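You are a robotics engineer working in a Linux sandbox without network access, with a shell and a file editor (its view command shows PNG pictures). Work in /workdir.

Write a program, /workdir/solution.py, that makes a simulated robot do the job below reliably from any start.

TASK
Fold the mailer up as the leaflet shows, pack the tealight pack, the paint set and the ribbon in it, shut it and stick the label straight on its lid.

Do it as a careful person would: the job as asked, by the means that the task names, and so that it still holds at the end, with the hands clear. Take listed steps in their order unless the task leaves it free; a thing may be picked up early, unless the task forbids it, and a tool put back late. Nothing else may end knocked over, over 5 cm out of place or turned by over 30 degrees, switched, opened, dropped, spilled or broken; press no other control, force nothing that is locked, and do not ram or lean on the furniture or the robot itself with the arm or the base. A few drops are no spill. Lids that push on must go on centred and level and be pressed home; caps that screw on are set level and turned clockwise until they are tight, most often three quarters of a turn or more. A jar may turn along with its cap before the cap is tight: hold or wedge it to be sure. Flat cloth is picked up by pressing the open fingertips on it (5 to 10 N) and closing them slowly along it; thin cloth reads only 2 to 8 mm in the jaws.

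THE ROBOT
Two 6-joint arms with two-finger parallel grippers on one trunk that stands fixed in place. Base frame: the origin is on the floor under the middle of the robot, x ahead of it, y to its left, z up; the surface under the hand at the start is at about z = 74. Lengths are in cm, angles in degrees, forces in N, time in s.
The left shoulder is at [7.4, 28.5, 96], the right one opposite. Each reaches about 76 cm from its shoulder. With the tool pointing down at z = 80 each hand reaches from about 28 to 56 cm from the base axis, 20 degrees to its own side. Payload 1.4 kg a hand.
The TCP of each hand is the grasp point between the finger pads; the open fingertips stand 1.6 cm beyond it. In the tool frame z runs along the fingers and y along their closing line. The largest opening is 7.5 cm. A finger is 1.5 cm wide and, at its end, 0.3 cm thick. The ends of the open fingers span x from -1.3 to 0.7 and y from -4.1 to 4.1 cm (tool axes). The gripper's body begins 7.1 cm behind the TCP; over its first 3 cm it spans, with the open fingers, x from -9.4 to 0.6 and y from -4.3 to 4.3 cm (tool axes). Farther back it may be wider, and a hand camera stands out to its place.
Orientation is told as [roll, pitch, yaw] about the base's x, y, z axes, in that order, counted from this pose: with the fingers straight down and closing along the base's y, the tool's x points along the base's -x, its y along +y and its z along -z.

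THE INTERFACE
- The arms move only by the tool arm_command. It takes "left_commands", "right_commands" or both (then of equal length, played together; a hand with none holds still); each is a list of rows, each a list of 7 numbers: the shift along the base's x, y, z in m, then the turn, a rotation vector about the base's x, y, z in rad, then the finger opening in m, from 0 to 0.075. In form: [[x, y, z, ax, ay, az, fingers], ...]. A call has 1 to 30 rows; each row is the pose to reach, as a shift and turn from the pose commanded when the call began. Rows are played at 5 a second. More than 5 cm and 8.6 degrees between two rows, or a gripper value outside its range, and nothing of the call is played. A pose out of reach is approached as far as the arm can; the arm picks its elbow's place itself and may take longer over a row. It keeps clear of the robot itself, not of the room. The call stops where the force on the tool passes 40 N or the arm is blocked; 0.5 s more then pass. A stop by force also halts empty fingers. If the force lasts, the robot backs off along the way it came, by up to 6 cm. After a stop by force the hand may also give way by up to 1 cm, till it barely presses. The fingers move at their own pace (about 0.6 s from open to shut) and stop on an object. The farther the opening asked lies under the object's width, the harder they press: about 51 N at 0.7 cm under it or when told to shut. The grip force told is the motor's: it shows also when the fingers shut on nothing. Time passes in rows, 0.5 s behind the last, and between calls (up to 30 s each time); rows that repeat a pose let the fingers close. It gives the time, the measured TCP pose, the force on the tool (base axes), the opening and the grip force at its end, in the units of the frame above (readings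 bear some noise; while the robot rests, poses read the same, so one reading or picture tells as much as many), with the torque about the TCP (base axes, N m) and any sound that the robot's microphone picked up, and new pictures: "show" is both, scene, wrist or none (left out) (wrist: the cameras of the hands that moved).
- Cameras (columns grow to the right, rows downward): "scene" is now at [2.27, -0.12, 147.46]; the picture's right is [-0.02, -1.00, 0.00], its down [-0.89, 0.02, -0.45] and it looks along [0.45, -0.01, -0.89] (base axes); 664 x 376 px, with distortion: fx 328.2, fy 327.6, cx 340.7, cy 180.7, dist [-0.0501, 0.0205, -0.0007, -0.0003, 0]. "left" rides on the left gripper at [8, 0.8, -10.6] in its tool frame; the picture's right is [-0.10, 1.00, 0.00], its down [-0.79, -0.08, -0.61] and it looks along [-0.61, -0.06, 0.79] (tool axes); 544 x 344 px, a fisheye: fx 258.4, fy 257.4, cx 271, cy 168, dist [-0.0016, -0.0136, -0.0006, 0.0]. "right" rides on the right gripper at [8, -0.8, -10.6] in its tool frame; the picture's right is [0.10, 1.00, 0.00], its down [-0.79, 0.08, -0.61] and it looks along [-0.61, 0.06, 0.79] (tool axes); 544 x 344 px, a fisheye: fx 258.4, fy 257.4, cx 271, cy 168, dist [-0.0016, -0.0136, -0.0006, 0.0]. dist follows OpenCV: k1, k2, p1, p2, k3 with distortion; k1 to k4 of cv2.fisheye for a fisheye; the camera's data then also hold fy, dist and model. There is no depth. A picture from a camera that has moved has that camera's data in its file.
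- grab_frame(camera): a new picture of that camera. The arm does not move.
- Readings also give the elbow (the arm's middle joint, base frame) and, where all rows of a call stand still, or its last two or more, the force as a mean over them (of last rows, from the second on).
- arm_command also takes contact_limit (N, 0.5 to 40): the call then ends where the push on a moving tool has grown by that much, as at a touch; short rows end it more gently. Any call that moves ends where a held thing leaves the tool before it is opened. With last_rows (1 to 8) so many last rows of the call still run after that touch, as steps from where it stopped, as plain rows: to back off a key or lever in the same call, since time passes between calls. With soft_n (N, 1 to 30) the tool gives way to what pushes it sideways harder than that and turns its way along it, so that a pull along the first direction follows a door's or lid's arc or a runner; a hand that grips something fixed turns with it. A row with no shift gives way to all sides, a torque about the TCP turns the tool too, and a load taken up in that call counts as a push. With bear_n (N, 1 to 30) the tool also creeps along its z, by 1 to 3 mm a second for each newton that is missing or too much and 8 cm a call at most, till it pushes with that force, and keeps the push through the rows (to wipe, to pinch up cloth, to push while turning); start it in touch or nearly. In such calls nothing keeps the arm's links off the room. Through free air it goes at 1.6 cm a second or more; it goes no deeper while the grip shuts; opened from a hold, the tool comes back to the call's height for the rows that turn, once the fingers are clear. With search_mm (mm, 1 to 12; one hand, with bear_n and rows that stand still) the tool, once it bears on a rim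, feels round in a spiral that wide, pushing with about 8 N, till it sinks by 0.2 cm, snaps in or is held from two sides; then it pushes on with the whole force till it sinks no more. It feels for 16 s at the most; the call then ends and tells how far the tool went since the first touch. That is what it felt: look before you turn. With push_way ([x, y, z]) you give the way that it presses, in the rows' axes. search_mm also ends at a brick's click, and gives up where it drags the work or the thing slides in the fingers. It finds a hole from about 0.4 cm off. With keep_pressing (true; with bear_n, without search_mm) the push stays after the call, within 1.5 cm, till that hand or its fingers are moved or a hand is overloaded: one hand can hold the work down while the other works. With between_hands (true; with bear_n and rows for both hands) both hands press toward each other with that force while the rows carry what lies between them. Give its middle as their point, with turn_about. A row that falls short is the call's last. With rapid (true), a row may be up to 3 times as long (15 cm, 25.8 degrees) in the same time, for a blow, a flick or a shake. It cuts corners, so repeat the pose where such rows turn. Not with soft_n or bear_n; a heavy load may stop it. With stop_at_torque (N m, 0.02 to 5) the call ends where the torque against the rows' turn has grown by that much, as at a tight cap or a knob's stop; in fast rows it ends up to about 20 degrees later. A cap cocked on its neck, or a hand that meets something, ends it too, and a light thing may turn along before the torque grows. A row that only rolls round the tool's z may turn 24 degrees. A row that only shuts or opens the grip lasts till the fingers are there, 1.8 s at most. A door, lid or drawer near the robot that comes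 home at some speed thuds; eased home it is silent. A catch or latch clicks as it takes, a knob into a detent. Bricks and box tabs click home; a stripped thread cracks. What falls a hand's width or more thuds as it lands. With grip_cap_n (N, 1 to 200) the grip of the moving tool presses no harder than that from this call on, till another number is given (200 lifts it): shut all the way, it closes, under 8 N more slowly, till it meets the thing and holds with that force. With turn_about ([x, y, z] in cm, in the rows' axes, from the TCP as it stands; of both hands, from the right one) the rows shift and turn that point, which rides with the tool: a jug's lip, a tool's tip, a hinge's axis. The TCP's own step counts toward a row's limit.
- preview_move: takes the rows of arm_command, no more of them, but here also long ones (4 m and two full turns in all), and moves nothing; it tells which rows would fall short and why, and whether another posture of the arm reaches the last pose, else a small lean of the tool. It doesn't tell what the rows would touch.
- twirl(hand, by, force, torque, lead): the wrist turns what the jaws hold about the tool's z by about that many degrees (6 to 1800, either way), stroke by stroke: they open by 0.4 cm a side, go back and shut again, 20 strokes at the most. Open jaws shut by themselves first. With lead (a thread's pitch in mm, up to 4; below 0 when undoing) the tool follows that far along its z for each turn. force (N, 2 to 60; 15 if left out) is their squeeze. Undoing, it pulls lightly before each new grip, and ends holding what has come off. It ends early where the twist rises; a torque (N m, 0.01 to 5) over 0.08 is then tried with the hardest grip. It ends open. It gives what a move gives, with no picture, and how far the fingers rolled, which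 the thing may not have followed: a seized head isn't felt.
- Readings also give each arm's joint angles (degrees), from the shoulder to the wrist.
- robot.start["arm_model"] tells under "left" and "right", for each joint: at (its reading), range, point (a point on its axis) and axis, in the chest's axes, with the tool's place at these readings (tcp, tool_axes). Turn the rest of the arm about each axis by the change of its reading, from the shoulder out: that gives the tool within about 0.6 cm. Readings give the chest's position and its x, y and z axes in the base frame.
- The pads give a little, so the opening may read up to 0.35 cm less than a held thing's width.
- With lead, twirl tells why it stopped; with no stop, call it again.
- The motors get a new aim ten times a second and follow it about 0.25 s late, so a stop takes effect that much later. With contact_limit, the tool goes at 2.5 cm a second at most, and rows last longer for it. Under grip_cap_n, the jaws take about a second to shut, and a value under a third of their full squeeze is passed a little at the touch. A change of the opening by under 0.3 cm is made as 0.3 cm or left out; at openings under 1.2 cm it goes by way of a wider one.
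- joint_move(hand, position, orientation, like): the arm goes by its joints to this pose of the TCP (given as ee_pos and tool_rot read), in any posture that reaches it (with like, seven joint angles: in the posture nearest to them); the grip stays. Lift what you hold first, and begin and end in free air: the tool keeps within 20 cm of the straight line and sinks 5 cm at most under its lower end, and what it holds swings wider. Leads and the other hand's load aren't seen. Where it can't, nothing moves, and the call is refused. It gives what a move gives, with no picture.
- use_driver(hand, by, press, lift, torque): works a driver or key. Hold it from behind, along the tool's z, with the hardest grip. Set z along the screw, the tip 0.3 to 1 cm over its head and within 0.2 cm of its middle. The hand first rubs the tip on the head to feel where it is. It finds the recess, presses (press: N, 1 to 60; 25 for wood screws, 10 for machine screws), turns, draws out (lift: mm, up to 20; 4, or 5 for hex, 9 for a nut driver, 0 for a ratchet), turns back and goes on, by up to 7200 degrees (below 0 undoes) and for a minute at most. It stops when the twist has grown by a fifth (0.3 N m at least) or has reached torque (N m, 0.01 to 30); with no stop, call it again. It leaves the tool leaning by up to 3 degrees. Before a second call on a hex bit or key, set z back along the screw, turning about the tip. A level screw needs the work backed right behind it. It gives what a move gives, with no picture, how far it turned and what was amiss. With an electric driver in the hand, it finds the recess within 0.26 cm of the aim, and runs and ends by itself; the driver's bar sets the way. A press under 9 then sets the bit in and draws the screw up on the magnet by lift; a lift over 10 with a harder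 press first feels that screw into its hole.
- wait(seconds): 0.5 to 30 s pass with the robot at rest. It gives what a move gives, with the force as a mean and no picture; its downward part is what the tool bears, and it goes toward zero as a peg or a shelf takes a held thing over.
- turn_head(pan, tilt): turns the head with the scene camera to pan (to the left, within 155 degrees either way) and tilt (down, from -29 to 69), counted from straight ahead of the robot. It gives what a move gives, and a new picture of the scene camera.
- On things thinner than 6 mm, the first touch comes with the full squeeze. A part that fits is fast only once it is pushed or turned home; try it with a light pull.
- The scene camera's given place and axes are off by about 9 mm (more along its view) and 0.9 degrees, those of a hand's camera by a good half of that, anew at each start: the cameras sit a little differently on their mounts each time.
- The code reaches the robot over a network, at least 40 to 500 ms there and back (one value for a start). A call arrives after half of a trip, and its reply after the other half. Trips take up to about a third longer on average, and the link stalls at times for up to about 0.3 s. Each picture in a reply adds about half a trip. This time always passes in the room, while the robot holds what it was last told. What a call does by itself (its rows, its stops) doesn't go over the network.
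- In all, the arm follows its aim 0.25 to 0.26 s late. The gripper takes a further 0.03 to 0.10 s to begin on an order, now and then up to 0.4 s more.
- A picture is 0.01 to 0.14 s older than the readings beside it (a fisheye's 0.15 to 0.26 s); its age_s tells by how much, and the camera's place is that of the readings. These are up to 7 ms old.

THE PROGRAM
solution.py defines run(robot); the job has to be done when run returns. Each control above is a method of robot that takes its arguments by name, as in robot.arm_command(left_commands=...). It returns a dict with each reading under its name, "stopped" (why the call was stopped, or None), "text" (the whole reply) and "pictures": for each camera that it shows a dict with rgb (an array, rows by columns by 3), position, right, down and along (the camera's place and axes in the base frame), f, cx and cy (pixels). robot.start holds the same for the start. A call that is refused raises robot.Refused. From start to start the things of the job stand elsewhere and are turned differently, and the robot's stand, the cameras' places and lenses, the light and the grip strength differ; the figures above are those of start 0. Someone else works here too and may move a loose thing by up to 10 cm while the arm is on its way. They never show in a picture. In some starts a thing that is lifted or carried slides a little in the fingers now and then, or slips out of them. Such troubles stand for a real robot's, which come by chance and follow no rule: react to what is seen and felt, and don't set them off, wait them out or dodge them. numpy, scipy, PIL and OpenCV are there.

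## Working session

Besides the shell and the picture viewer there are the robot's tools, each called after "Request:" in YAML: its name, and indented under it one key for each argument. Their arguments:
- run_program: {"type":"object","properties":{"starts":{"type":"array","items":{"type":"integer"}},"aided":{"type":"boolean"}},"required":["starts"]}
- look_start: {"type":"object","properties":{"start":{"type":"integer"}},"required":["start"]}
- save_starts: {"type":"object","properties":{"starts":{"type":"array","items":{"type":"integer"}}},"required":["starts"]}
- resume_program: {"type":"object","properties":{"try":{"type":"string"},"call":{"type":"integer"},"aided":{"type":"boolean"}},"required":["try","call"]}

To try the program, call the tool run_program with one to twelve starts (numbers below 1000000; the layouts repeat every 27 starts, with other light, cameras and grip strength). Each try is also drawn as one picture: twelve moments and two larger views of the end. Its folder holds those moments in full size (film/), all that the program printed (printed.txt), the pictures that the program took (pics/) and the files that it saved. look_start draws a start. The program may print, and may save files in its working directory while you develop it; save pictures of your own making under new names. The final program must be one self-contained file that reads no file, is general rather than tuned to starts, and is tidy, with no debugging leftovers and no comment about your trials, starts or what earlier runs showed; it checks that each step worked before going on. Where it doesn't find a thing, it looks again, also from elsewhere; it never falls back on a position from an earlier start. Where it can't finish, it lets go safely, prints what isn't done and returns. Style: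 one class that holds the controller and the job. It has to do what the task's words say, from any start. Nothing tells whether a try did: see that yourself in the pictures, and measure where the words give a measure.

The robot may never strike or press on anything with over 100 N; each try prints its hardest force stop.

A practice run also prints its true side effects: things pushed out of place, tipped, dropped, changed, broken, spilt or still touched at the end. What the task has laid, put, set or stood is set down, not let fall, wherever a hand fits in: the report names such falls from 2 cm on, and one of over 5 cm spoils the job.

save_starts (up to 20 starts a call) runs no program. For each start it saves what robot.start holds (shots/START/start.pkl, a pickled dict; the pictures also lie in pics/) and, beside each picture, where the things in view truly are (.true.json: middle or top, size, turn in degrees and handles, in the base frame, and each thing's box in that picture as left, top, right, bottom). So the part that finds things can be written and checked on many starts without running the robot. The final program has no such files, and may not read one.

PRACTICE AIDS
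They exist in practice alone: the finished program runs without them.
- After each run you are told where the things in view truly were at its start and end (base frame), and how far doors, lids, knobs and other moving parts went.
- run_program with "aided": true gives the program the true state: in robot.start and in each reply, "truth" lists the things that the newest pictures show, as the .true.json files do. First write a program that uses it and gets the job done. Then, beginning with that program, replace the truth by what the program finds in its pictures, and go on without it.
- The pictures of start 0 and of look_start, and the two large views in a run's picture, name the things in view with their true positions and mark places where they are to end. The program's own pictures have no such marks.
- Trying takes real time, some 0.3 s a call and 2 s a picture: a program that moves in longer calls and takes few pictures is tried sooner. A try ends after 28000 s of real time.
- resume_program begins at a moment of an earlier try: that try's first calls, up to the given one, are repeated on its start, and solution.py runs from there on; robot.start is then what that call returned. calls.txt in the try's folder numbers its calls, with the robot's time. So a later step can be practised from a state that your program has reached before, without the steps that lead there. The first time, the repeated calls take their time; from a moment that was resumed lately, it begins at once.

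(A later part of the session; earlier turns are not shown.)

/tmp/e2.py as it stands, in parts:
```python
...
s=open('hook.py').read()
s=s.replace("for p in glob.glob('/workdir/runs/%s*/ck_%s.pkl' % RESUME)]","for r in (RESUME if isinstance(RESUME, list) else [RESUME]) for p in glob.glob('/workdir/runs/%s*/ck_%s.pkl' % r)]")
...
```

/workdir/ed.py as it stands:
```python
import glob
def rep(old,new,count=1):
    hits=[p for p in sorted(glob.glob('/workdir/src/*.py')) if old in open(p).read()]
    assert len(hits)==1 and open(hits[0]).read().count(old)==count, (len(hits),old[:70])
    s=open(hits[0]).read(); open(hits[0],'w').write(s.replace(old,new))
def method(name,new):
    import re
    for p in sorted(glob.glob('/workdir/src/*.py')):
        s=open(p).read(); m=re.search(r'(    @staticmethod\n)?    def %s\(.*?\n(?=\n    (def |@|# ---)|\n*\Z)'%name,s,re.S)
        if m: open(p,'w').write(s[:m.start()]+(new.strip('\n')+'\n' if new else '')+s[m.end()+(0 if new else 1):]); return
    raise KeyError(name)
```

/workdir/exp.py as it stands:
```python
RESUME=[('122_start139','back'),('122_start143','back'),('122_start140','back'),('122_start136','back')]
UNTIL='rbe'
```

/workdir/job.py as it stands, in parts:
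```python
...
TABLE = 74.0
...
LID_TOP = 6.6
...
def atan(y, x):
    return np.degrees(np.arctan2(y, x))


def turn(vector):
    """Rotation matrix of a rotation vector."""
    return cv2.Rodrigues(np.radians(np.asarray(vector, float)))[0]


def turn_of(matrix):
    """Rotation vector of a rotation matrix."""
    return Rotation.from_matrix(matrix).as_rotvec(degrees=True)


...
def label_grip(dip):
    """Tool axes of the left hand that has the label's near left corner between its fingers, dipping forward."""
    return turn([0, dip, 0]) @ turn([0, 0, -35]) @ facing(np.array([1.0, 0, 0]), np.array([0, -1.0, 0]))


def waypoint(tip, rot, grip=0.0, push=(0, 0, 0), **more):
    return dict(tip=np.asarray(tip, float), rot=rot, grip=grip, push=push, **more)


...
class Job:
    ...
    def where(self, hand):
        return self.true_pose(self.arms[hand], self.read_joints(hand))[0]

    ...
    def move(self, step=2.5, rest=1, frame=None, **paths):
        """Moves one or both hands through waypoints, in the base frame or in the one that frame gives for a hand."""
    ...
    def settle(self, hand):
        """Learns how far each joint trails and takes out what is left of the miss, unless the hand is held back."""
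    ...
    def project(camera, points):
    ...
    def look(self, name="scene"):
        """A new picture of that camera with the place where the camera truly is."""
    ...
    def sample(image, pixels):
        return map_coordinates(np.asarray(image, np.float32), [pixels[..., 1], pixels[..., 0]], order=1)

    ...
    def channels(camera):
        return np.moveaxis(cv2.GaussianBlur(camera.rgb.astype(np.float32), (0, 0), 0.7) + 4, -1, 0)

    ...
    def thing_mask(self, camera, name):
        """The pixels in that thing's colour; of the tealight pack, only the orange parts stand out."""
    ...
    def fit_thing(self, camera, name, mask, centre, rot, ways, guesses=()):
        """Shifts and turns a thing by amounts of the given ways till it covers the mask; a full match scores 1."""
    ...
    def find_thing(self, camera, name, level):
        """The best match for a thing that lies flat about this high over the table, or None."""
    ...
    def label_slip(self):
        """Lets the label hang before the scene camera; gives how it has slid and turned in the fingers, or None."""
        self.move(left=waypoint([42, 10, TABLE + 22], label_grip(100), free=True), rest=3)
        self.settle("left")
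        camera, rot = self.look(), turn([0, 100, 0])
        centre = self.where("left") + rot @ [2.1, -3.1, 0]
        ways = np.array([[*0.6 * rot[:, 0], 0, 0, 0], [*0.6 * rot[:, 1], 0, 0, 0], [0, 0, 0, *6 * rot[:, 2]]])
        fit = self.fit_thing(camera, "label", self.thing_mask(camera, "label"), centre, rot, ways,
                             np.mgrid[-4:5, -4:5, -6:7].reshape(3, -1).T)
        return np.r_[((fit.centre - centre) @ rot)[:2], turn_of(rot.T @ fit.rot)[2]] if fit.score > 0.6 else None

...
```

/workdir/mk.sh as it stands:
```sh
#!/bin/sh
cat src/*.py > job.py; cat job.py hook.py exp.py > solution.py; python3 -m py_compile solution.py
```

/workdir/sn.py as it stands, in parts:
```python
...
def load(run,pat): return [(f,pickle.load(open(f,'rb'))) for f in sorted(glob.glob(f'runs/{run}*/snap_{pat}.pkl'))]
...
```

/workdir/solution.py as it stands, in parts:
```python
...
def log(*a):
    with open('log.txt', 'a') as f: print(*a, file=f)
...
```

View /workdir/view/a.png

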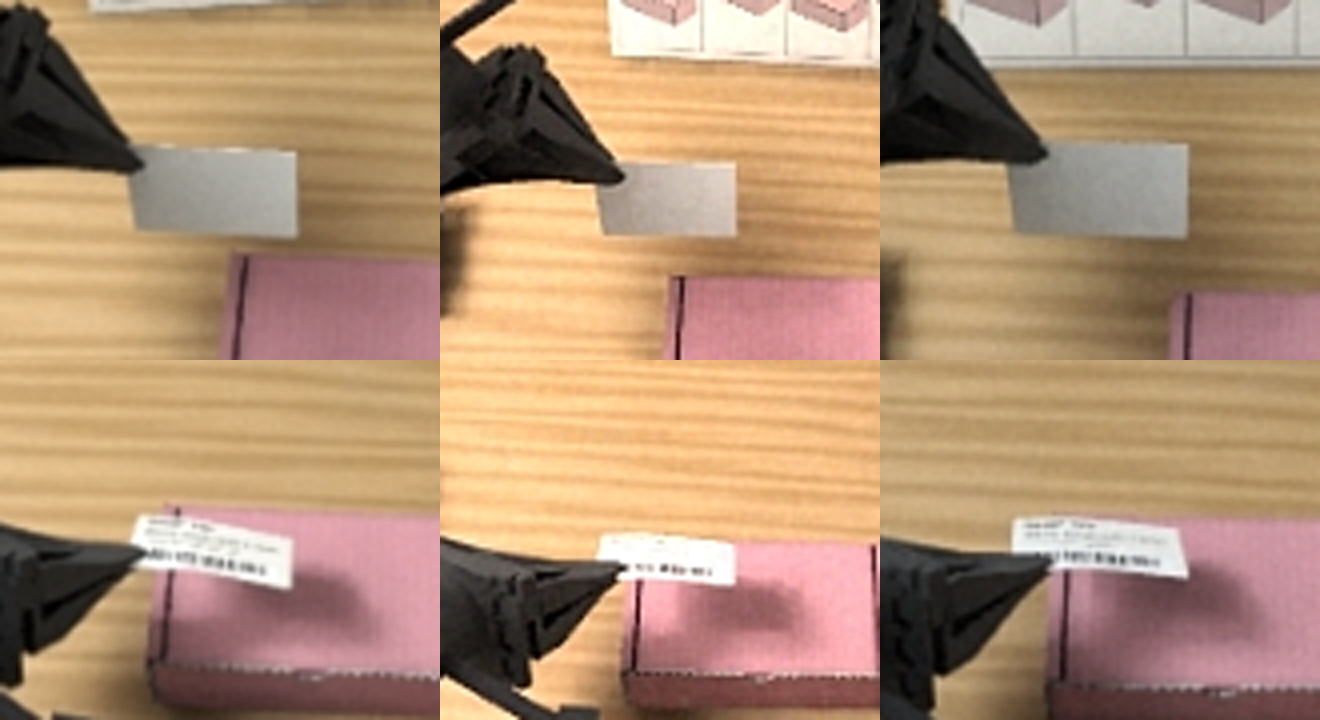

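```bash
cd /workdir && cat > t30.py <<'E'
import pickle,sys,glob,numpy as np,cv2,re
import solution as S
from job import *
np.set_printoptions(suppress=True,linewidth=200,precision=1)
j=Job.__new__(Job)
for p in sorted(glob.glob('runs/*/snap_*_label_slip_scene.pkl')):
    d=p.split('/')[1]; s=pickle.load(open(p,'rb')); cam=s['camera']; j.box=s['box']; j.angles=s['angles']
    L=[t for t in s['truth'] if t['name']=='label']
    if not L: continue
    L=L[0]; rot=turn([0,100,0]); centre=np.array([42,10,96.])+rot@[2.1,-3.1,0]; mask=j.thing_mask(cam,'label')
    ways=np.array([[*0.6*rot[:,0],0,0,0],[*0.6*rot[:,1],0,0,0],[0,0,0,*6*rot[:,2]]])
    f=j.fit_thing(cam,'label',mask,centre,rot,ways,np.mgrid[-4:5,-4:5,-6:7].reshape(3,-1).T)
    w5=np.vstack([ways,np.c_[np.zeros((2,3)),6*rot[:,:2].T]])
    g=j.fit_thing(cam,'label',mask,f.centre,rot,w5,[np.r_[0,0,a,b,0] for a in np.arange(-3,3.1,.25) for b in np.arange(-2,2.1,.25)])
    ps=sorted(glob.glob('runs/'+d+'/snap_*_scene.pkl'),key=lambda p:int(p.split('snap_')[1].split('_')[0])); e=pickle.load(open(ps[-1],'rb')); j.box=e['box']
    fin=j.find_thing(e['camera'],'label',LID_TOP); used=re.findall(r'slip \[(.*?)\]',open('runs/'+d+'/log.txt').read())
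    real=(fin.yaw-j.box[2]+float(used[-1].split()[2])) if fin and used else np.nan
    print(d,'old %.1f'%turn_of(rot.T@f.rot)[2],'new',turn_of(rot.T@g.rot),'%.2f %.2f'%(f.score,g.score),'real %.1f'%real,'| true',L['yaw'],L['tilt'],round(np.diff(L['foot_top_z'])[0],1))
E
python3 t30.py
```

```text
086_start5 old -2.4 new [ 4.  -3.5 -4. ] 0.84 0.88 real -0.8 | true -89.0 100 6.6
101_start14 old 2.9 new [ 5.3 -8.3 -0.5] 0.74 0.83 real 8.4 | true -90.0 98 7.2
106_start25 old 0.9 new [ 3.9 -5.3 -2.1] 0.79 0.86 real -0.3 | true -89.0 99 6.7
108_start7 old 3.5 new [ 4.8 -5.3 -1.4] 0.80 0.86 real nan | true -89.0 99 7.0
110_start56 old 3.0 new [ 2.5 -7.  -1.1] 0.83 0.91 real -1.4 | true -89.0 98 6.8
110_start63 old 1.7 new [ 5.9 -4.1 -3. ] 0.84 0.88 real -2.1 | true -91.0 99 6.7
110_start64 old -1.2 new [ 3.3 -3.6 -3.5] 0.84 0.87 real -0.1 | true -90.0 99 6.7
115_start80 old -0.6 new [ 1.7 -3.7  0. ] 0.88 0.91 real nan | true -89.0 98 6.7
115_start80 old 2.3 new [ 3.1 -3.2 -0.9] 0.87 0.90 real nan | true -89.0 98 6.7
115_start80 old 2.1 new [ 2.2 -2.7  0.4] 0.89 0.91 real nan | true -89.0 98 6.7
117_start80 old 0.6 new [ 2.1 -4.9 -2.5] 0.85 0.91 real -0.1 | true -89.0 98 6.7
118_start78 old 2.7 new [ 7.5 -9.7 -5.1] 0.71 0.82 real 4.3 | true -89.0 98 6.9
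119_start78 old 4.4 new [ 5.1 -9.8 -2.7] 0.70 0.82 real -0.8 | true -89.0 99 6.8
122_start135 old 0.7 new [ 5.6 -4.5 -0.9] 0.85 0.90 real -0.8 | true -93.0 97 6.7
122_start136 old -0.4 new [  5.6 -10.1  -4.3] 0.72 0.84 real 1.4 | true -89.0 99 6.6
122_start138 old 0.7 new [ 6.  -8.8 -4.1] 0.75 0.86 real -0.6 | true -89.0 99 6.8
122_start140 old 0.9 new [ 1.4 -3.7 -1.6] 0.86 0.89 real -0.8 | true -89.0 99 6.6
122_start141 old -3.9 new [ 5.4 -7.1 -4.2] 0.77 0.85 real -1.4 | true -88.0 99 6.6
122_start142 old 1.0 new [ 2.1 -4.9 -0.8] 0.83 0.88 real 1.1 | true -89.0 98 7.1
122_start151 old 1.9 new [ 4.9 -4.5 -2.7] 0.81 0.85 real 0.9 | true -90.0 98 6.8
122_start154 old 0.6 new [ 4.3 -4.2 -1.4] 0.83 0.87 real -1.9 | true -88.0 99 6.7
```

```bash
cd /workdir && python3 - <<'E'
s=open('t30.py').read()
a=s.index("    w5="); b=s.index("    ps=sorted")
s=s[:a]+'''    downs,across=np.arange(-2.4,2.5,0.3),np.arange(-6,-3,0.05)
    grid=np.stack(np.meshgrid(downs,across,[0],indexing='ij'),-1)[:,:,0]
    px=j.project(cam,f.centre+grid@rot.T)
    prof=np.stack([j.sample(c,px) for c in j.channels(cam)],-1)
    step=np.linalg.norm(np.gradient(prof,axis=1),axis=2)**4
    new=atan(np.polyfit(downs,step@across/step.sum(1),1)[0],1)
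'''+s[b:]
s=s.replace("'new',turn_of(rot.T@g.rot),'%.2f %.2f'%(f.score,g.score)","'new %.1f'%new")
open('t30.py','w').write(s)
E
python3 t30.py
```

```text
086_start5 old -2.4 new -0.1 real -0.8 | true -89.0 100 6.6
101_start14 old 2.9 new 3.2 real 8.4 | true -90.0 98 7.2
106_start25 old 0.9 new 1.2 real -0.3 | true -89.0 99 6.7
108_start7 old 3.5 new 2.6 real nan | true -89.0 99 7.0
110_start56 old 3.0 new 2.1 real -1.4 | true -89.0 98 6.8
110_start63 old 1.7 new 1.1 real -2.1 | true -91.0 99 6.7
110_start64 old -1.2 new 1.3 real -0.1 | true -90.0 99 6.7
115_start80 old -0.6 new 2.1 real nan | true -89.0 98 6.7
115_start80 old 2.3 new 2.2 real nan | true -89.0 98 6.7
115_start80 old 2.1 new -0.9 real nan | true -89.0 98 6.7
117_start80 old 0.6 new 2.2 real -0.1 | true -89.0 98 6.7
118_start78 old 2.7 new 1.9 real 4.3 | true -89.0 98 6.9
119_start78 old 4.4 new 1.3 real -0.8 | true -89.0 99 6.8
122_start135 old 0.7 new 0.9 real -0.8 | true -93.0 97 6.7
122_start136 old -0.4 new 0.9 real 1.4 | true -89.0 99 6.6
122_start138 old 0.7 new 1.5 real -0.6 | true -89.0 99 6.8
122_start140 old 0.9 new 0.2 real -0.8 | true -89.0 99 6.6
122_start141 old -3.9 new -0.3 real -1.4 | true -88.0 99 6.6
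122_start142 old 1.0 new 2.1 real 1.1 | true -89.0 98 7.1
122_start151 old 1.9 new 2.1 real 0.9 | true -90.0 98 6.8
122_start154 old 0.6 new 2.2 real -1.9 | true -88.0 99 6.7
```

```bash
cd /workdir && sed -i 's/rot=turn(\[0,100,0\])/rot=turn([0,98,0])/' t30.py && python3 t30.py | awk '{print $5}' | tr '\n' ' '; PYTHONPATH=. python3 - <<'E'
from ed import *
method("label_slip", '''
    def label_slip(self):
        """Lets the label hang before the scene camera; gives how it has slid and turned in the fingers, or None."""
        self.move(left=waypoint([42, 8, TABLE + 22], label_grip(100), free=True), rest=3)
        self.settle("left")
        camera, rot = self.look(), turn([0, 98, 0])
        centre = self.where("left") + rot @ [2.1, -3.1, 0]
        ways = np.array([[*0.6 * rot[:, 0], 0, 0, 0], [*0.6 * rot[:, 1], 0, 0, 0], [0, 0, 0, *6 * rot[:, 2]]])
        fit = self.fit_thing(camera, "label", self.thing_mask(camera, "label"), centre, rot, ways,
                             np.mgrid[-4:5, -4:5, -6:7].reshape(3, -1).T)
        if fit.score < 0.6:
            return None
        over_edge = np.moveaxis(np.mgrid[-2.4:2.5:0.3, -6:-3:0.05, 0:1], 0, -1)[:, :, 0]
        pixels = self.project(camera, fit.centre + over_edge @ rot.T)
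        colours = [self.sample(channel, pixels) for channel in self.channels(camera)]
        step = np.linalg.norm(np.gradient(colours, axis=2), axis=0) ** 4 + 1e-9
        slope = np.polyfit(over_edge[:, 0, 0], step @ over_edge[0, :, 1] / step.sum(1), 1)[0]
        return np.r_[((fit.centre - centre) @ rot)[:2], 0.8 * atan(slope, 1)]
''')
E
cat src/5_pack.py src/6_lid.py
```

```text
0.1 3.1 1.3 2.6 2.2 1.2 1.4 2.9 2.6 -0.4 2.3 2.0 1.4 1.0 1.0 1.3 0.3 -0.2 2.2 2.2 2.3     # ---------------------------------------------------------------- packing

    def grasp(self, name, centre, yaw):
        """The best waypoint within reach that takes a thing lying there across its width, or None."""
        away = centre - self.arms["right"].points[0]
        ahead, options, (_, width, height) = atan(away[1], away[0]), [], SIZES[name]
        for yaw in ahead + np.arange(-60, 61, 20) if name == "ribbon" else [yaw, yaw + 180]:
            for back in range(2, 55, 4):
                for side in (0, -8, 8, -14, 14, -20, 20):
                    spin, lift = turn([0, 0, yaw]), 0.55 + 0.45 * width * sin(abs(side)) - height / 2
                    goal = waypoint(centre + spin @ [-0.4, 0, lift], spin @ turn([side, 0, 0]) @ rpy(0, -back, 0),
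                                    min(width + 2.4 - abs(side) / 25, 7.5), step=0.6, back=back, side=side)
                    clear_of_trunk = (goal["tip"] - 28 * goal["rot"][:, 2])[0] > 21.6
                    if clear_of_trunk and self.margin("right", goal, beside(goal, 5 * UP)) > 0.7:
                        options.append((abs(back - 26) / 2 + abs(side) - cos(yaw - ahead), goal))
        return min(options, key=lambda option: option[0])[1] if options else None

    def pull_nearer(self, name, found):
        """Hooks the fingertips over the far edge of a thing that can't be taken where it lies, and draws it nearer."""
        away = (found.centre - self.arms["right"].points[0]) * [1, 1, 0]
        away /= np.linalg.norm(away)
        behind = found.centre + away * (2.6 + (self.corners(name)[0] @ found.rot.T @ away).max())
        hook = waypoint(behind + 0.3 * UP, rpy(0, -52, atan(away[1], away[0])), 3, step=1)
        far = next((far for far in range(12) if self.grasp(name, found.centre - far * away, found.yaw)), None)
        if far is None or self.margin("right", hook) < -1:
            raise RuntimeError(f"the {name} is out of reach")
        self.move(right=beside(hook, 3 * UP, free=True, step=3), rest=2)
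        self.move(right=[hook, beside(hook, -(far + 3.5) * away, push=-2 * away - 2 * UP, step=0.7)], rest=3)
        self.move(right=[beside(hook, -(far + 2) * away), beside(hook, 5 * UP - (far + 2) * away)])

    def pick(self, name, found):
        """Takes a thing; gives how it lies in the tool and the tool's lean, or None if that failed."""
        for _ in range(4):
            goal = self.grasp(name, found.centre, found.yaw)
            if not goal:
                return None
            self.move(rest=2, right=beside(goal, 5 * UP, free=True, step=3.5))
            self.settle("right")
            last, found = found, self.find_thing(self.look("right"), name, BOARD)
            if not found:
                return None
            if np.linalg.norm(found.centre - last.centre) < 1.5:
                break
        goal = self.grasp(name, found.centre, found.yaw) or goal
        self.move(right=[beside(goal, 2.5 * UP, step=2), goal])
        for _ in range(2):
            if self.reply["right_wrist_force"][2] > 9:
                goal = beside(goal, 0.25 * UP)
                self.move(right=goal)
        self.move(right=dict(grip=0), rest=5, grip_cap_n=12)
        self.taken_from = goal
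        self.move(right=beside(goal, 5 * UP, grip=0, step=2), rest=4)
        if not self.holds(name):
            return None
        centre = goal["rot"].T @ (found.centre - goal["tip"]) * [1, 0, 1]
        return SimpleNamespace(centre=centre, rot=rpy(0, -goal["back"], 0).T, back=goal["back"])

    def holds(self, name):
        return abs(self.width("right") - SIZES[name][1]) < 0.6 and self.reply["right_grip_force"] > 2

    def filling(self):
        """The area of what lies in the mailer, as far as the scene camera sees it."""
        self.place_tray()
        self.locate("lid")
        camera, (u, v) = self.look(), np.mgrid[-3:5:0.25, -8:8:0.25]
        red, green, _ = self.channels(camera)
        pixels = self.project(camera, self.at(np.stack([u, v, np.full_like(u, 2.2)], -1), self.box))
        return self.sample((red < 1.22 * green) | (red > 2.1 * green), pixels).sum() / 16

    def put(self, name, held):
        """Carries the thing in over the side wall and sets it down on the base, feeling for a way past the walls."""
        v, tilt = PLACES[name]
        rot = lean("right", 0, tilt, np.clip(held.back, 22, 34))
        gate = waypoint([-1, -23, 10], lean("right", 0, 0, 26))
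        corners = (np.vstack(self.corners(name)) @ held.rot.T + held.centre) @ rot.T
        self.move(step=3, right=backed(beside(self.aim("right"), 3 * UP), 2, free=True))
        self.approach("right", {**gate, "free": True}, "lid")
        for u in (0.8, -0.2, 1.6):
            if not self.holds(name):
                break
            down = waypoint([u - corners[:, 0].mean(), v - corners[:, 1].mean(), CARD - corners[:, 2].min()], rot)
            above = beside(down, [0, -0.3 * v, 7.5])
            self.work("right", [beside(above, [-1, 0, 1]), above], rest=2)
            self.settle("right")
            self.work("right", beside(down, 2.4 * UP, step=1.5), rest=2)
            if self.where("right")[2] < self.aim("right")["tip"][2] + 1.2:
                self.settle("right")
                self.work("right", {**down, "step": 0.8, "push": -2 * UP}, rest=2)
                wide, self.taken_from = SIZES[name][1] + 0.6, None
                self.work("right", {**down, "grip": wide}, rest=3, grip_cap_n=200)
                self.work("right", [backed(down, 3, grip=wide), waypoint([-2.5, 0.6 * v, 10.5], rot, wide)])
                break
            self.work("right", above)
        self.work("right", gate)

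    def put_back(self):
        """Sets what the right hand carries down where it was taken from."""
        goal, self.taken_from = self.taken_from, None
        if goal and self.width("right") > 1.5 and self.reply["right_grip_force"] > 2:
            self.move(right=[beside(self.aim("right"), 4 * UP, grip=0), beside(goal, 8 * UP, grip=0, free=True, step=3),
                             {**goal, "grip": 0}, {**goal, "rows": 4}, beside(goal, 6 * UP, step=2)])

    def pack(self):
        """Packs the things one by one; one that is hard to reach waits until the others are out of its way."""
        failures, waited = 0, set()
        while self.to_pack:
            name, filling = self.to_pack[0], self.filling()
            self.filled = filling if self.filled is None else self.filled
            if filling > self.filled + 7:
                self.filled, failures = filling, 0
                self.to_pack.pop(0)
                continue
            failures += 1
            if failures > 4:
                raise RuntimeError(f"the {name} didn't get into the mailer")
            found = self.seek("right", name, BOARD, self.to_pack[1:])
            goal = self.grasp(name, found.centre, found.yaw)
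            if (not goal or goal["back"] > 46 or abs(goal["side"]) > 8) and name not in waited:
                waited.add(name)
                failures = 0
                self.to_pack.append(self.to_pack.pop(0))
            elif not goal:
                self.pull_nearer(name, found)
            else:
                held = self.pick(name, found)
                if held:
                    self.put(name, held)
                self.put_back()
                self.move(right=dict(grip=7.5), grip_cap_n=200)

    # ---------------------------------------------------------------- shutting the lid

    def lid_grip(self, angle, press=0, **more):
        """The right fingers have the upright lid's edge between them."""
        return waypoint(self.folded("lid", [16.5, -7.1, 0], {"back": 90, "lid": angle}), sideways("right", 60, angle),
                        push=-press * UP, **more)

    def fold_wing(self, hand):
        """Swings a wing round into the jaws and squeezes it flat on the lid, so that it stays at a right angle."""
        side, wing = SIDE[hand], hand + "_wing"

        def push(angle, lid, grip, force=0, radius=3.8):
            rot = turn([0, 0, side * np.interp(angle, [45, 150], [15, 0])]) @ sideways(hand, 62 - 4 * side, 5)
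            return self.poke(wing, 17.3, side * (8.62 + radius), {"back": 90, "lid": lid, wing: angle}, rot,
                             np.interp(angle, [0, 90, 150, 180], [0.9, 0.6, 0.4, 0.15]), force, grip, side)

        holder, hold = OTHER[hand], self.pinch(OTHER[hand], 90, station=2)
        clear = beside(hold, [-1.8, 0, 0], grip=5)
        self.place_tray()
        self.stand_by(*HANDS)
        self.approach(holder, beside(clear, 6 * UP, free=True), "lid")
        self.work(holder, [clear, hold], rest=3)
        if not 0.12 < self.width(holder) < 0.7:
            raise RuntimeError("the front wall can't be held")
        self.work(holder, {**hold, "push": -10 * UP})
        self.locate()
        lid = self.angles["lid"]
        self.work(hand, [beside(push(-40, lid, 2), [0, 6 * side, 0], free=True), push(-40, lid, 2)])
        for angle, give, grip in ((25, 12, 3), (50, 14, 5), (75, 8, 6.5), (100, 3, 6.3), (125, 3, 4.8)):
            self.drive(hand, push(angle, lid + give, grip, 3 + angle / 125))
        self.work(hand, push(180, 5, 0, 0, 2.4), rest=3)
        path = [push(angle, -3, grip, 0, 3.3) for angle, grip in ((125, 4.2), (100, 5.5), (60, 6))]
        self.work(hand, path + [beside(path[-1], [0, 3.5 * side, 0])])
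        self.work(holder, [hold, {**clear, "rows": 4}, beside(clear, 6 * UP)])
        self.stand_by(*HANDS)
        self.angles["lid"] = 0

    def tuck_grip(self, lid, tuck, back, radius, grip=None, out=50, push=(0, 0, 0)):
        """One left finger lies on the tuck flap; without a given opening, the other lies on the lid's outside."""
        angles, rot = {"back": 90, "lid": lid, "tuck": tuck}, sideways("left", out, back)
        if grip is None:
            normal = np.array([cos(lid), 0, sin(lid)])
            span = self.folded("lid", [15, 0, 0], angles) - self.folded("tuck", [22.95 + radius, 0, -0.3], angles)
            grip = (0.2 + span @ normal) / (rot[:, 1] @ normal)
        return {**self.poke("tuck", 22.95 + radius, 0, angles, rot, 0.3, 0, grip, 1), "push": np.array(push, float)}

    def bend_tuck(self):
        """Bends the tuck flap over in small steps, always pushing square on it; tells whether it came round."""
        behind = self.tuck_grip(6, -35, 0, 4.2, 4)
        self.work("left", [beside(behind, [0, 13, 0], free=True), behind, self.tuck_grip(6, -5, 10, 3.7, 4)])
        tuck, force = 0, 2.5
        for _ in range(25):
            ahead = tuck + 12
            back, grip = (np.interp(ahead, [10, 40, 70, 100], keys) for keys in ([15, 25, 12, -5], [4, 4, 4.6, 5]))
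            push = -(force + ahead / 40) * np.array([cos(ahead + 3), 0, sin(ahead + 3)])
            goal = self.tuck_grip(6, ahead, back, 3.7, grip, push=push)
            self.work(left=beside(goal, self.lid_shift(), push=push), right=dict(push=[-push[0] / 2, 0, -6]), rest=2)
            u, _, z = (self.local(self.where("left")) - goal["rot"][:, 1] * grip / 2 - self.lid_shift()
                       - self.folded("tuck", [22.95, 0, 0], {"back": 90, "lid": 6}))
            tuck = atan(-u, z) - 2
            force += np.clip((ahead - tuck - 2) / 12, -0.6, 0.7)
            if tuck > 98 or not 2 < np.hypot(u, z) < 5.4:
                break
        bent = tuck > 98 and 2 < np.hypot(u, z) < 5.4
        if bent:
            self.work("left", [beside(self.tuck_grip(6, tuck, -8, 3.7), self.lid_shift(), push=-press * UP, rows=4)
                               for tuck, press in ((115, 6), (130, 5), (148, 3.5))], rest=3)
            self.work("left", [self.tuck_grip(6, 115, -5, 3.8), self.tuck_grip(6, 90, 0, 3.8, 5.5)])
        loose = self.tuck_grip(6, 50, 0, 4.4, 6.5)
        self.work("left", [beside(loose, (0 if bent else 3) * UP), beside(loose, [0, 12, 3])], right=dict(push=-6 * UP))
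        return bent

    def lid_shift(self):
        """How far the lid has pushed the right hand aside."""
        return (self.local(self.where("right")) - self.local(self.aim("right")["tip"])) * [1, 1, 0]

    def fold_tuck(self):
        """The right hand holds the lid by its edge while the left one bends the tuck flap."""
        self.place_tray()
        self.stand_by(*HANDS)
        for _ in range(3):
            around = self.lid_grip(np.clip(self.angles["lid"], -15, 0), grip=7)
            self.approach("right", beside(around, [0, -11, 0], free=True), "lid")
            self.work("right", [around, self.lid_grip(3, grip=5), self.lid_grip(5)], rest=3)
            self.work("right", self.lid_grip(5, 6))
            self.angles["lid"] = 5
            self.locate()
            held = self.width("right") > 0.12 and self.local(self.where("right"))[1] > -8.1
            bent = held and any(self.bend_tuck() for _ in range(3))
            self.work("right", self.lid_grip(5, grip=5), rest=2)
            self.work("right", beside(self.lid_grip(5, grip=5), [0, -9, 0]))
            if bent:
                self.angles["tuck"] = 78
                return
        raise RuntimeError("the tuck flap can't be bent")

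    def shut_lid(self):
        """Keeps the tuck flap bent under while the lid swings down behind the front wall, then presses it home."""
        def swing(lid, tuck, grip=None, back=0):
            back += lid - np.interp(lid, [6, 45], [16, 30])
            push = np.interp(lid, [20, 50], [-0.8, 0]), 0, np.interp(lid, [20, 60], [-3.4, -2.4])
            return self.tuck_grip(lid, tuck, back, 3.6, grip, np.interp(lid, [6, 45], [50, 35]), push)

        def press(lid, back, grip, force):
            rot = sideways("left", 35, back)
            return self.poke("lid", 19.93, 0, {"back": 90, "lid": lid}, rot, 0.2, force, grip, -1)

        start = max(self.lid_angle() + 3, 6)
        if start < 65:
            over = beside(swing(start, 50, 6.5, 10), 0.2 * UP)
            self.approach("left", beside(over, [0, 13, 0], free=True))
            self.work("left", [over, {**swing(start, 88, 5, 5), "push": -UP},
                               *({**swing(start, tuck, back=2), "push": -2 * UP} for tuck in (110, 128))], rest=2)
            for lid, tuck in ((25, 130), (45, 132), (55, 132), (65, 132), (75, 128)):
                if lid > start and self.drive("left", swing(lid, tuck), 0.4) > 1.3:
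                    self.work("left", [beside(goal, 0) for goal in (swing(start, 120), swing(start, 88, 5, 5), over)]
                              + [beside(over, [0, 13, 0])])
                    for hand in HANDS[:2 * (lid < 50)]:
                        self.fold_wing(hand)
                    raise RuntimeError("something is in the lid's way")
        else:
            self.approach("left", backed(press(70, 12, 3.7, 0), 8, free=True))
        self.work("left", [{**press(*keys), "rows": 4} for keys in (
            (76, 12, 3.7, 3), (80, 5, 7.5, 4), (87, 3, 7.5, 6), (90, 3, 7.5, 8))], rest=4)
        self.work("left", [press(90, 3, 7.5, 0), backed(press(90, 3, 7.5, 0), 12)])
        self.angles["lid"] = 90
        if self.lid_angle() < 90:
            raise RuntimeError("the lid doesn't stay shut")
```

```bash
cd /workdir && PYTHONPATH=. python3 - <<'E'
from ed import *
rep("waypoint([42, 8, TABLE + 22]","waypoint([42, 10, TABLE + 22]")
rep("0.8 * atan(slope, 1)]","atan(slope, 1) - 1.5]")
rep('''        """Lets the label hang before the scene camera; gives how it has slid and turned in the fingers, or None."""
''','''        """Lets the label hang before the scene camera; gives how it has slid and turned in the fingers, or None.

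        The turn is read from the free side edge, which a twist of the label doesn't affect, less what it sags.
        """
''')
E
: > exp.py; ./mk.sh; python3 -c "import solution"; awk 'length>120' job.py
```

```text
(no output)
```

Request:
run_program:
  starts: [146,147,150,152,153,155,156,158,160,148,157,143]
  aided: true

```text
start 146: the program ran to its end; ended at 1006 s after 919 calls; force stops 0; side effects: none; picture: runs/126_start146/film.png
truly, at the start (base frame, cm): mailer middle [38.8, 7.5, 74.1], turned -89.0 degrees; tealight pack middle [36.1, -25.5, 75.9], turned -112.0 degrees; mailer inside top [39.2, 7.5, 74.3], turned -89.0 degrees; paint set middle [44.3, -29.3, 75.9], turned -119.0 degrees; ribbon middle [52.5, -33.1, 75.8], turned -115.0 degrees; label middle [44.5, 46.0, 81.5], turned -90.0 degrees; mailer front wall middle [30.0, 7.3, 74.1], turned to 0.0 degrees (shut 90.0, open 0.0); mailer left front ear middle [29.8, 19.3, 74.1], turned to -0.0 degrees (shut 90.0, open 0.0); mailer left outer wall middle [38.5, 20.5, 74.1], turned to -0.0 degrees (shut 90.0, open 0.0); mailer right front ear middle [30.4, -4.7, 74.1], turned to -0.0 degrees (shut 90.0, open 0.0); mailer left wall top middle [38.4, 24.0, 74.1], turned to 0.0 degrees (shut 90.0, open 0.0); mailer back wall middle [47.6, 7.7, 74.1], turned to -0.0 degrees (shut 90.0, open 0.0); mailer right outer wall middle [39.1, -5.5, 74.1], turned to -0.0 degrees (shut 90.0, open 0.0); mailer left back ear middle [47.2, 19.7, 74.1], turned to 0.0 degrees (shut 90.0, open 0.0); mailer left inner wall middle [38.3, 27.4, 74.1], turned to 0.0 degrees (shut 90.0, open 0.0); mailer right wall top middle [39.2, -9.0, 74.1], turned to 0.0 degrees (shut 90.0,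 open 0.0)
truly, at the end (base frame, cm): label middle [37.7, -2.0, 80.4], turned -90.0 degrees; label feeder middle [49.4, 46.1, 77.7], turned -91.0 degrees; project board middle [44.3, -29.3, 74.4], turned -115.0 degrees; mailer right wall top middle [38.1, -11.3, 80.4], turned to 90.5 degrees (shut 90.0, open 0.0); yellow t-shirt middle [61.7, -47.9, 77.4], its own corners (two of the hem, then the upper outer ends) [[71.4, -44.7, 74.3], [62.1, -44.4, 74.1], [54.8, -40.7, 74.4], [65.1, -57.5, 74.1]], the middle of its top edge [52.2, -52.0, 75.1], 23% lying open; mailer right outer wall middle [38.1, -11.7, 77.3], turned to 89.6 degrees (shut 90.0, open 0.0); mailer right inner wall middle [38.1, -11.0, 77.3], turned to 88.9 degrees (shut 90.0, open 0.0); mailer right lid wing middle [38.2, -10.4, 77.9], turned to 92.0 degrees (shut 90.0, open 0.0); mailer left wall top middle [37.9, 7.7, 80.4], turned to 90.5 degrees (shut 90.0, open 0.0); mailer left outer wall middle [37.9, 8.0, 77.3], turned to 89.6 degrees (shut 90.0, open 0.0); mailer left inner wall middle [37.9, 7.3, 77.3], turned to 88.9 degrees (shut 90.0, open 0.0); mailer lid middle [38.0, -1.8, 80.2], turned to 91.2 degrees (shut 90.0, open 0.0)
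truly, parts that move: mailer front wall turns from 90 (shut) to 0 (open) degrees: 0 at the start, 0 to 113.3 on the way, 89.2 at the end; mailer left front ear turns from 90 (shut) to 0 (open) degrees: -0 at the start, -0.5 to 170.5 on the way, 89.5 at the end; mailer left outer wall turns from 90 (shut) to 0 (open) degrees: -0 at the start, -0 to 90.4 on the way, 89.6 at the end; mailer right front ear turns from 90 (shut) to 0 (open) degrees: -0 at the start, -0 to 169.7 on the way, 89.5 at the end; mailer left wall top turns from 90 (shut) to 0 (open) degrees: 0 at the start, 0 to 97.9 on the way, 90.5 at the end; mailer back wall turns from 90 (shut) to 0 (open) degrees: -0 at the start, -0.1 to 161.4 on the way, 91.2 at the end; mailer right outer wall turns from 90 (shut) to 0 (open) degrees: -0 at the start, -0 to 90.3 on the way, 89.6 at the end; mailer left back ear turns from 90 (shut) to 0 (open) degrees: 0 at the start, -38 to 171.9 on the way, 89.5 at the end
Trying to fold the left wing in: it doesn't stay bent.

start 147: the program ran to its end; ended at 906 s after 896 calls; force stops 0; side effects: none; picture: runs/126_start147/film.png
truly, at the start (base frame, cm): mailer middle [43.9, -8.3, 74.1], turned -98.0 degrees; tealight pack middle [45.6, -47.3, 75.9], turned -38.0 degrees; mailer inside top [44.3, -8.3, 74.3], turned -98.0 degrees; paint set middle [51.6, -40.5, 75.9], turned -45.0 degrees; ribbon middle [57.5, -33.7, 75.8], turned -41.0 degrees; label middle [49.5, 36.0, 81.5], turned -90.0 degrees; label feeder middle [54.5, 36.0, 77.7], turned -90.0 degrees; mailer left inner wall middle [46.7, 11.5, 74.1], turned to 0.0 degrees (shut 90.0, open 0.0); project board middle [51.6, -40.5, 74.4], turned -41.0 degrees; mailer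 left wall top middle [46.2, 8.1, 74.1], turned to 0.0 degrees (shut 90.0, open 0.0); mailer left front ear middle [37.0, 4.8, 74.1], turned to -0.0 degrees (shut 90.0, open 0.0); mailer right inner wall middle [41.2, -28.0, 74.1], turned to 0.0 degrees (shut 90.0, open 0.0); mailer left outer wall middle [45.7, 4.6, 74.1], turned to -0.0 degrees (shut 90.0, open 0.0); mailer right wall top middle [41.6, -24.6, 74.1], turned to 0.0 degrees (shut 90.0, open 0.0)
truly, at the end (base frame, cm): label middle [38.1, -2.1, 80.4], turned -90.0 degrees; project board middle [51.6, -40.5, 74.4], turned -41.0 degrees; label feeder middle [54.5, 36.0, 77.7], turned -90.0 degrees; mailer right wall top middle [38.3, -11.6, 80.5], turned to 89.1 degrees (shut 90.0, open 0.0); mailer right outer wall middle [38.3, -12.0, 77.3], turned to 89.6 degrees (shut 90.0, open 0.0); mailer right inner wall middle [38.3, -11.3, 77.4], turned to 90.3 degrees (shut 90.0, open 0.0); mailer right lid wing middle [38.4, -10.8, 77.9], turned to 91.2 degrees (shut 90.0, open 0.0); mailer left wall top middle [38.0, 7.4, 80.5], turned to 90.2 degrees (shut 90.0, open 0.0); mailer left outer wall middle [38.0, 7.7, 77.3], turned to 89.6 degrees (shut 90.0, open 0.0); mailer left inner wall middle [38.0, 7.0, 77.4], turned to 89.2 degrees (shut 90.0, open 0.0); mailer lid middle [38.2, -2.1, 80.2], turned to 91.2 degrees (shut 90.0, open 0.0)
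truly, parts that move: mailer left inner wall turns from 90 (shut) to 0 (open) degrees: 0 at the start, 0 to 110.8 on the way, 89.2 at the end; mailer left wall top turns from 90 (shut) to 0 (open) degrees: 0 at the start, 0 to 97.9 on the way, 90.2 at the end; mailer left front ear turns from 90 (shut) to 0 (open) degrees: -0 at the start, -0.7 to 170.9 on the way, 89.5 at the end; mailer right inner wall turns from 90 (shut) to 0 (open) degrees: 0 at the start, 0 to 111.2 on the way, 90.3 at the end; mailer left outer wall turns from 90 (shut) to 0 (open) degrees: -0 at the start, -0 to 90.4 on the way, 89.6 at the end; mailer right wall top turns from 90 (shut) to 0 (open) degrees: 0 at the start, 0 to 97.9 on the way, 89.1 at the end; mailer right front ear turns from 90 (shut) to 0 (open) degrees: -0 at the start, -0 to 171 on the way, 89.5 at the end; mailer right outer wall turns from 90 (shut) to 0 (open) degrees: -0 at the start, -0 to 90.4 on the way, 89.6 at the end
Trying to roll the left side wall over: the left wall's tabs didn't click home.
Trying to fold the left wing in: it doesn't stay bent.

start 150: the program ran to its end; ended at 941 s after 729 calls; force stops 0; side effects: none; picture: runs/126_start150/film.png
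truly, at the start (base frame, cm): mailer middle [45.8, -2.8, 74.1], turned -69.0 degrees; tealight pack middle [57.5, -34.1, 75.9], turned 160.0 degrees; mailer inside top [46.2, -2.7, 74.3], turned -69.0 degrees; paint set middle [54.0, -42.4, 75.9], turned 153.0 degrees; ribbon middle [50.6, -50.8, 75.8], turned 157.0 degrees; label middle [54.5, 36.0, 81.5], turned -90.0 degrees; mailer left front ear middle [33.4, 5.2, 74.1], turned to -0.0 degrees (shut 90.0, open 0.0); mailer front wall middle [37.7, -6.0, 74.1], turned to 0.0 degrees (shut 90.0, open 0.0); mailer left outer wall middle [41.1, 9.3, 74.1], turned to -0.0 degrees (shut 90.0, open 0.0); mailer left wall top middle [39.8, 12.5, 74.1], turned to 0.0 degrees (shut 90.0, open 0.0); mailer left inner wall middle [38.5, 15.7, 74.1], turned to 0.0 degrees (shut 90.0, open 0.0); mailer left back ear middle [49.5, 11.5, 74.1], turned to 0.0 degrees (shut 90.0, open 0.0); mailer right front ear middle [42.2, -17.2, 74.1], turned to -0.0 degrees (shut 90.0, open 0.0); mailer back wall middle [54.0, 0.4, 74.1], turned to -0.0 degrees (shut 90.0, open 0.0); mailer right outer wall middle [50.6, -14.9, 74.1], turned to -0.0 degrees (shut 90.0, open 0.0); mailer left lid wing middle [58.1, 13.8, 74.1], turned to 0.0 degrees (shut 90.0, open 0.0)
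truly, at the end (base frame, cm): label middle [38.8, -1.0, 80.4], turned -89.0 degrees; project board middle [54.0, -42.4, 74.4], turned 157.0 degrees; label feeder middle [59.5, 36.0, 77.7], turned -90.0 degrees; mailer right wall top middle [38.7, -10.4, 80.5], turned to 90.2 degrees (shut 90.0, open 0.0); mailer right outer wall middle [38.7, -10.7, 77.3], turned to 89.6 degrees (shut 90.0, open 0.0); mailer left wall top middle [39.0, 8.7, 80.5], turned to 89.9 degrees (shut 90.0, open 0.0); mailer right inner wall middle [38.7, -10.0, 77.3], turned to 89.1 degrees (shut 90.0, open 0.0); mailer right lid wing middle [38.8, -9.4, 77.9], turned to 94.0 degrees (shut 90.0, open 0.0); mailer left outer wall middle [39.0, 9.0, 77.3], turned to 89.6 degrees (shut 90.0, open 0.0); mailer left inner wall middle [39.0, 8.3, 77.4], turned to 89.4 degrees (shut 90.0, open 0.0)
truly, parts that move: mailer left front ear turns from 90 (shut) to 0 (open) degrees: -0 at the start, -0.6 to 172 on the way, 89.5 at the end; mailer front wall turns from 90 (shut) to 0 (open) degrees: 0 at the start, 0 to 117.3 on the way, 89.2 at the end; mailer left outer wall turns from 90 (shut) to 0 (open) degrees: -0 at the start, -0 to 90.4 on the way, 89.6 at the end; mailer left wall top turns from 90 (shut) to 0 (open) degrees: 0 at the start, 0 to 97.8 on the way, 89.9 at the end; mailer left inner wall turns from 90 (shut) to 0 (open) degrees: 0 at the start, 0 to 110.9 on the way, 89.4 at the end; mailer left back ear turns from 90 (shut) to 0 (open) degrees: 0 at the start, -39.9 to 171.6 on the way, 89.5 at the end; mailer right front ear turns from 90 (shut) to 0 (open) degrees: -0 at the start, -0 to 169.3 on the way, 89.5 at the end; mailer back wall turns from 90 (shut) to 0 (open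) degrees: -0 at the start, -0.2 to 161.7 on the way, 91.2 at the end

start 152: the program ran to its end; ended at 934 s after 963 calls; force stops 0; side effects: none; picture: runs/126_start152/film.png
truly, at the start (base frame, cm): mailer middle [44.5, -2.9, 74.1], turned -84.0 degrees; tealight pack middle [48.4, -34.4, 75.9], turned -59.0 degrees; mailer inside top [44.9, -2.8, 74.3], turned -84.0 degrees; paint set middle [56.3, -30.2, 75.9], turned -66.0 degrees; ribbon middle [64.2, -25.9, 75.8], turned -62.0 degrees; label middle [54.5, 41.0, 81.5], turned -90.0 degrees; mailer left front ear middle [34.5, 8.1, 74.1], turned to -0.0 degrees (shut 90.0, open 0.0); mailer front wall middle [35.7, -3.8, 74.1], turned to 0.0 degrees (shut 90.0, open 0.0); mailer left outer wall middle [43.0, 10.0, 74.1], turned to -0.0 degrees (shut 90.0, open 0.0); mailer left wall top middle [42.7, 13.5, 74.1], turned to 0.0 degrees (shut 90.0, open 0.0); mailer left inner wall middle [42.3, 16.9, 74.1], turned to 0.0 degrees (shut 90.0, open 0.0); mailer right front ear middle [37.2, -15.8, 74.1], turned to -0.0 degrees (shut 90.0, open 0.0); mailer left back ear middle [51.8, 10.0, 74.1], turned to 0.0 degrees (shut 90.0, open 0.0); mailer back wall middle [53.2, -1.9, 74.1], turned to -0.0 degrees (shut 90.0, open 0.0); mailer right outer wall middle [45.9, -15.8, 74.1], turned to -0.0 degrees (shut 90.0, open 0.0); mailer right wall top middle [46.3, -19.3, 74.1], turned to 0.0 degrees (shut 90.0, open 0.0)
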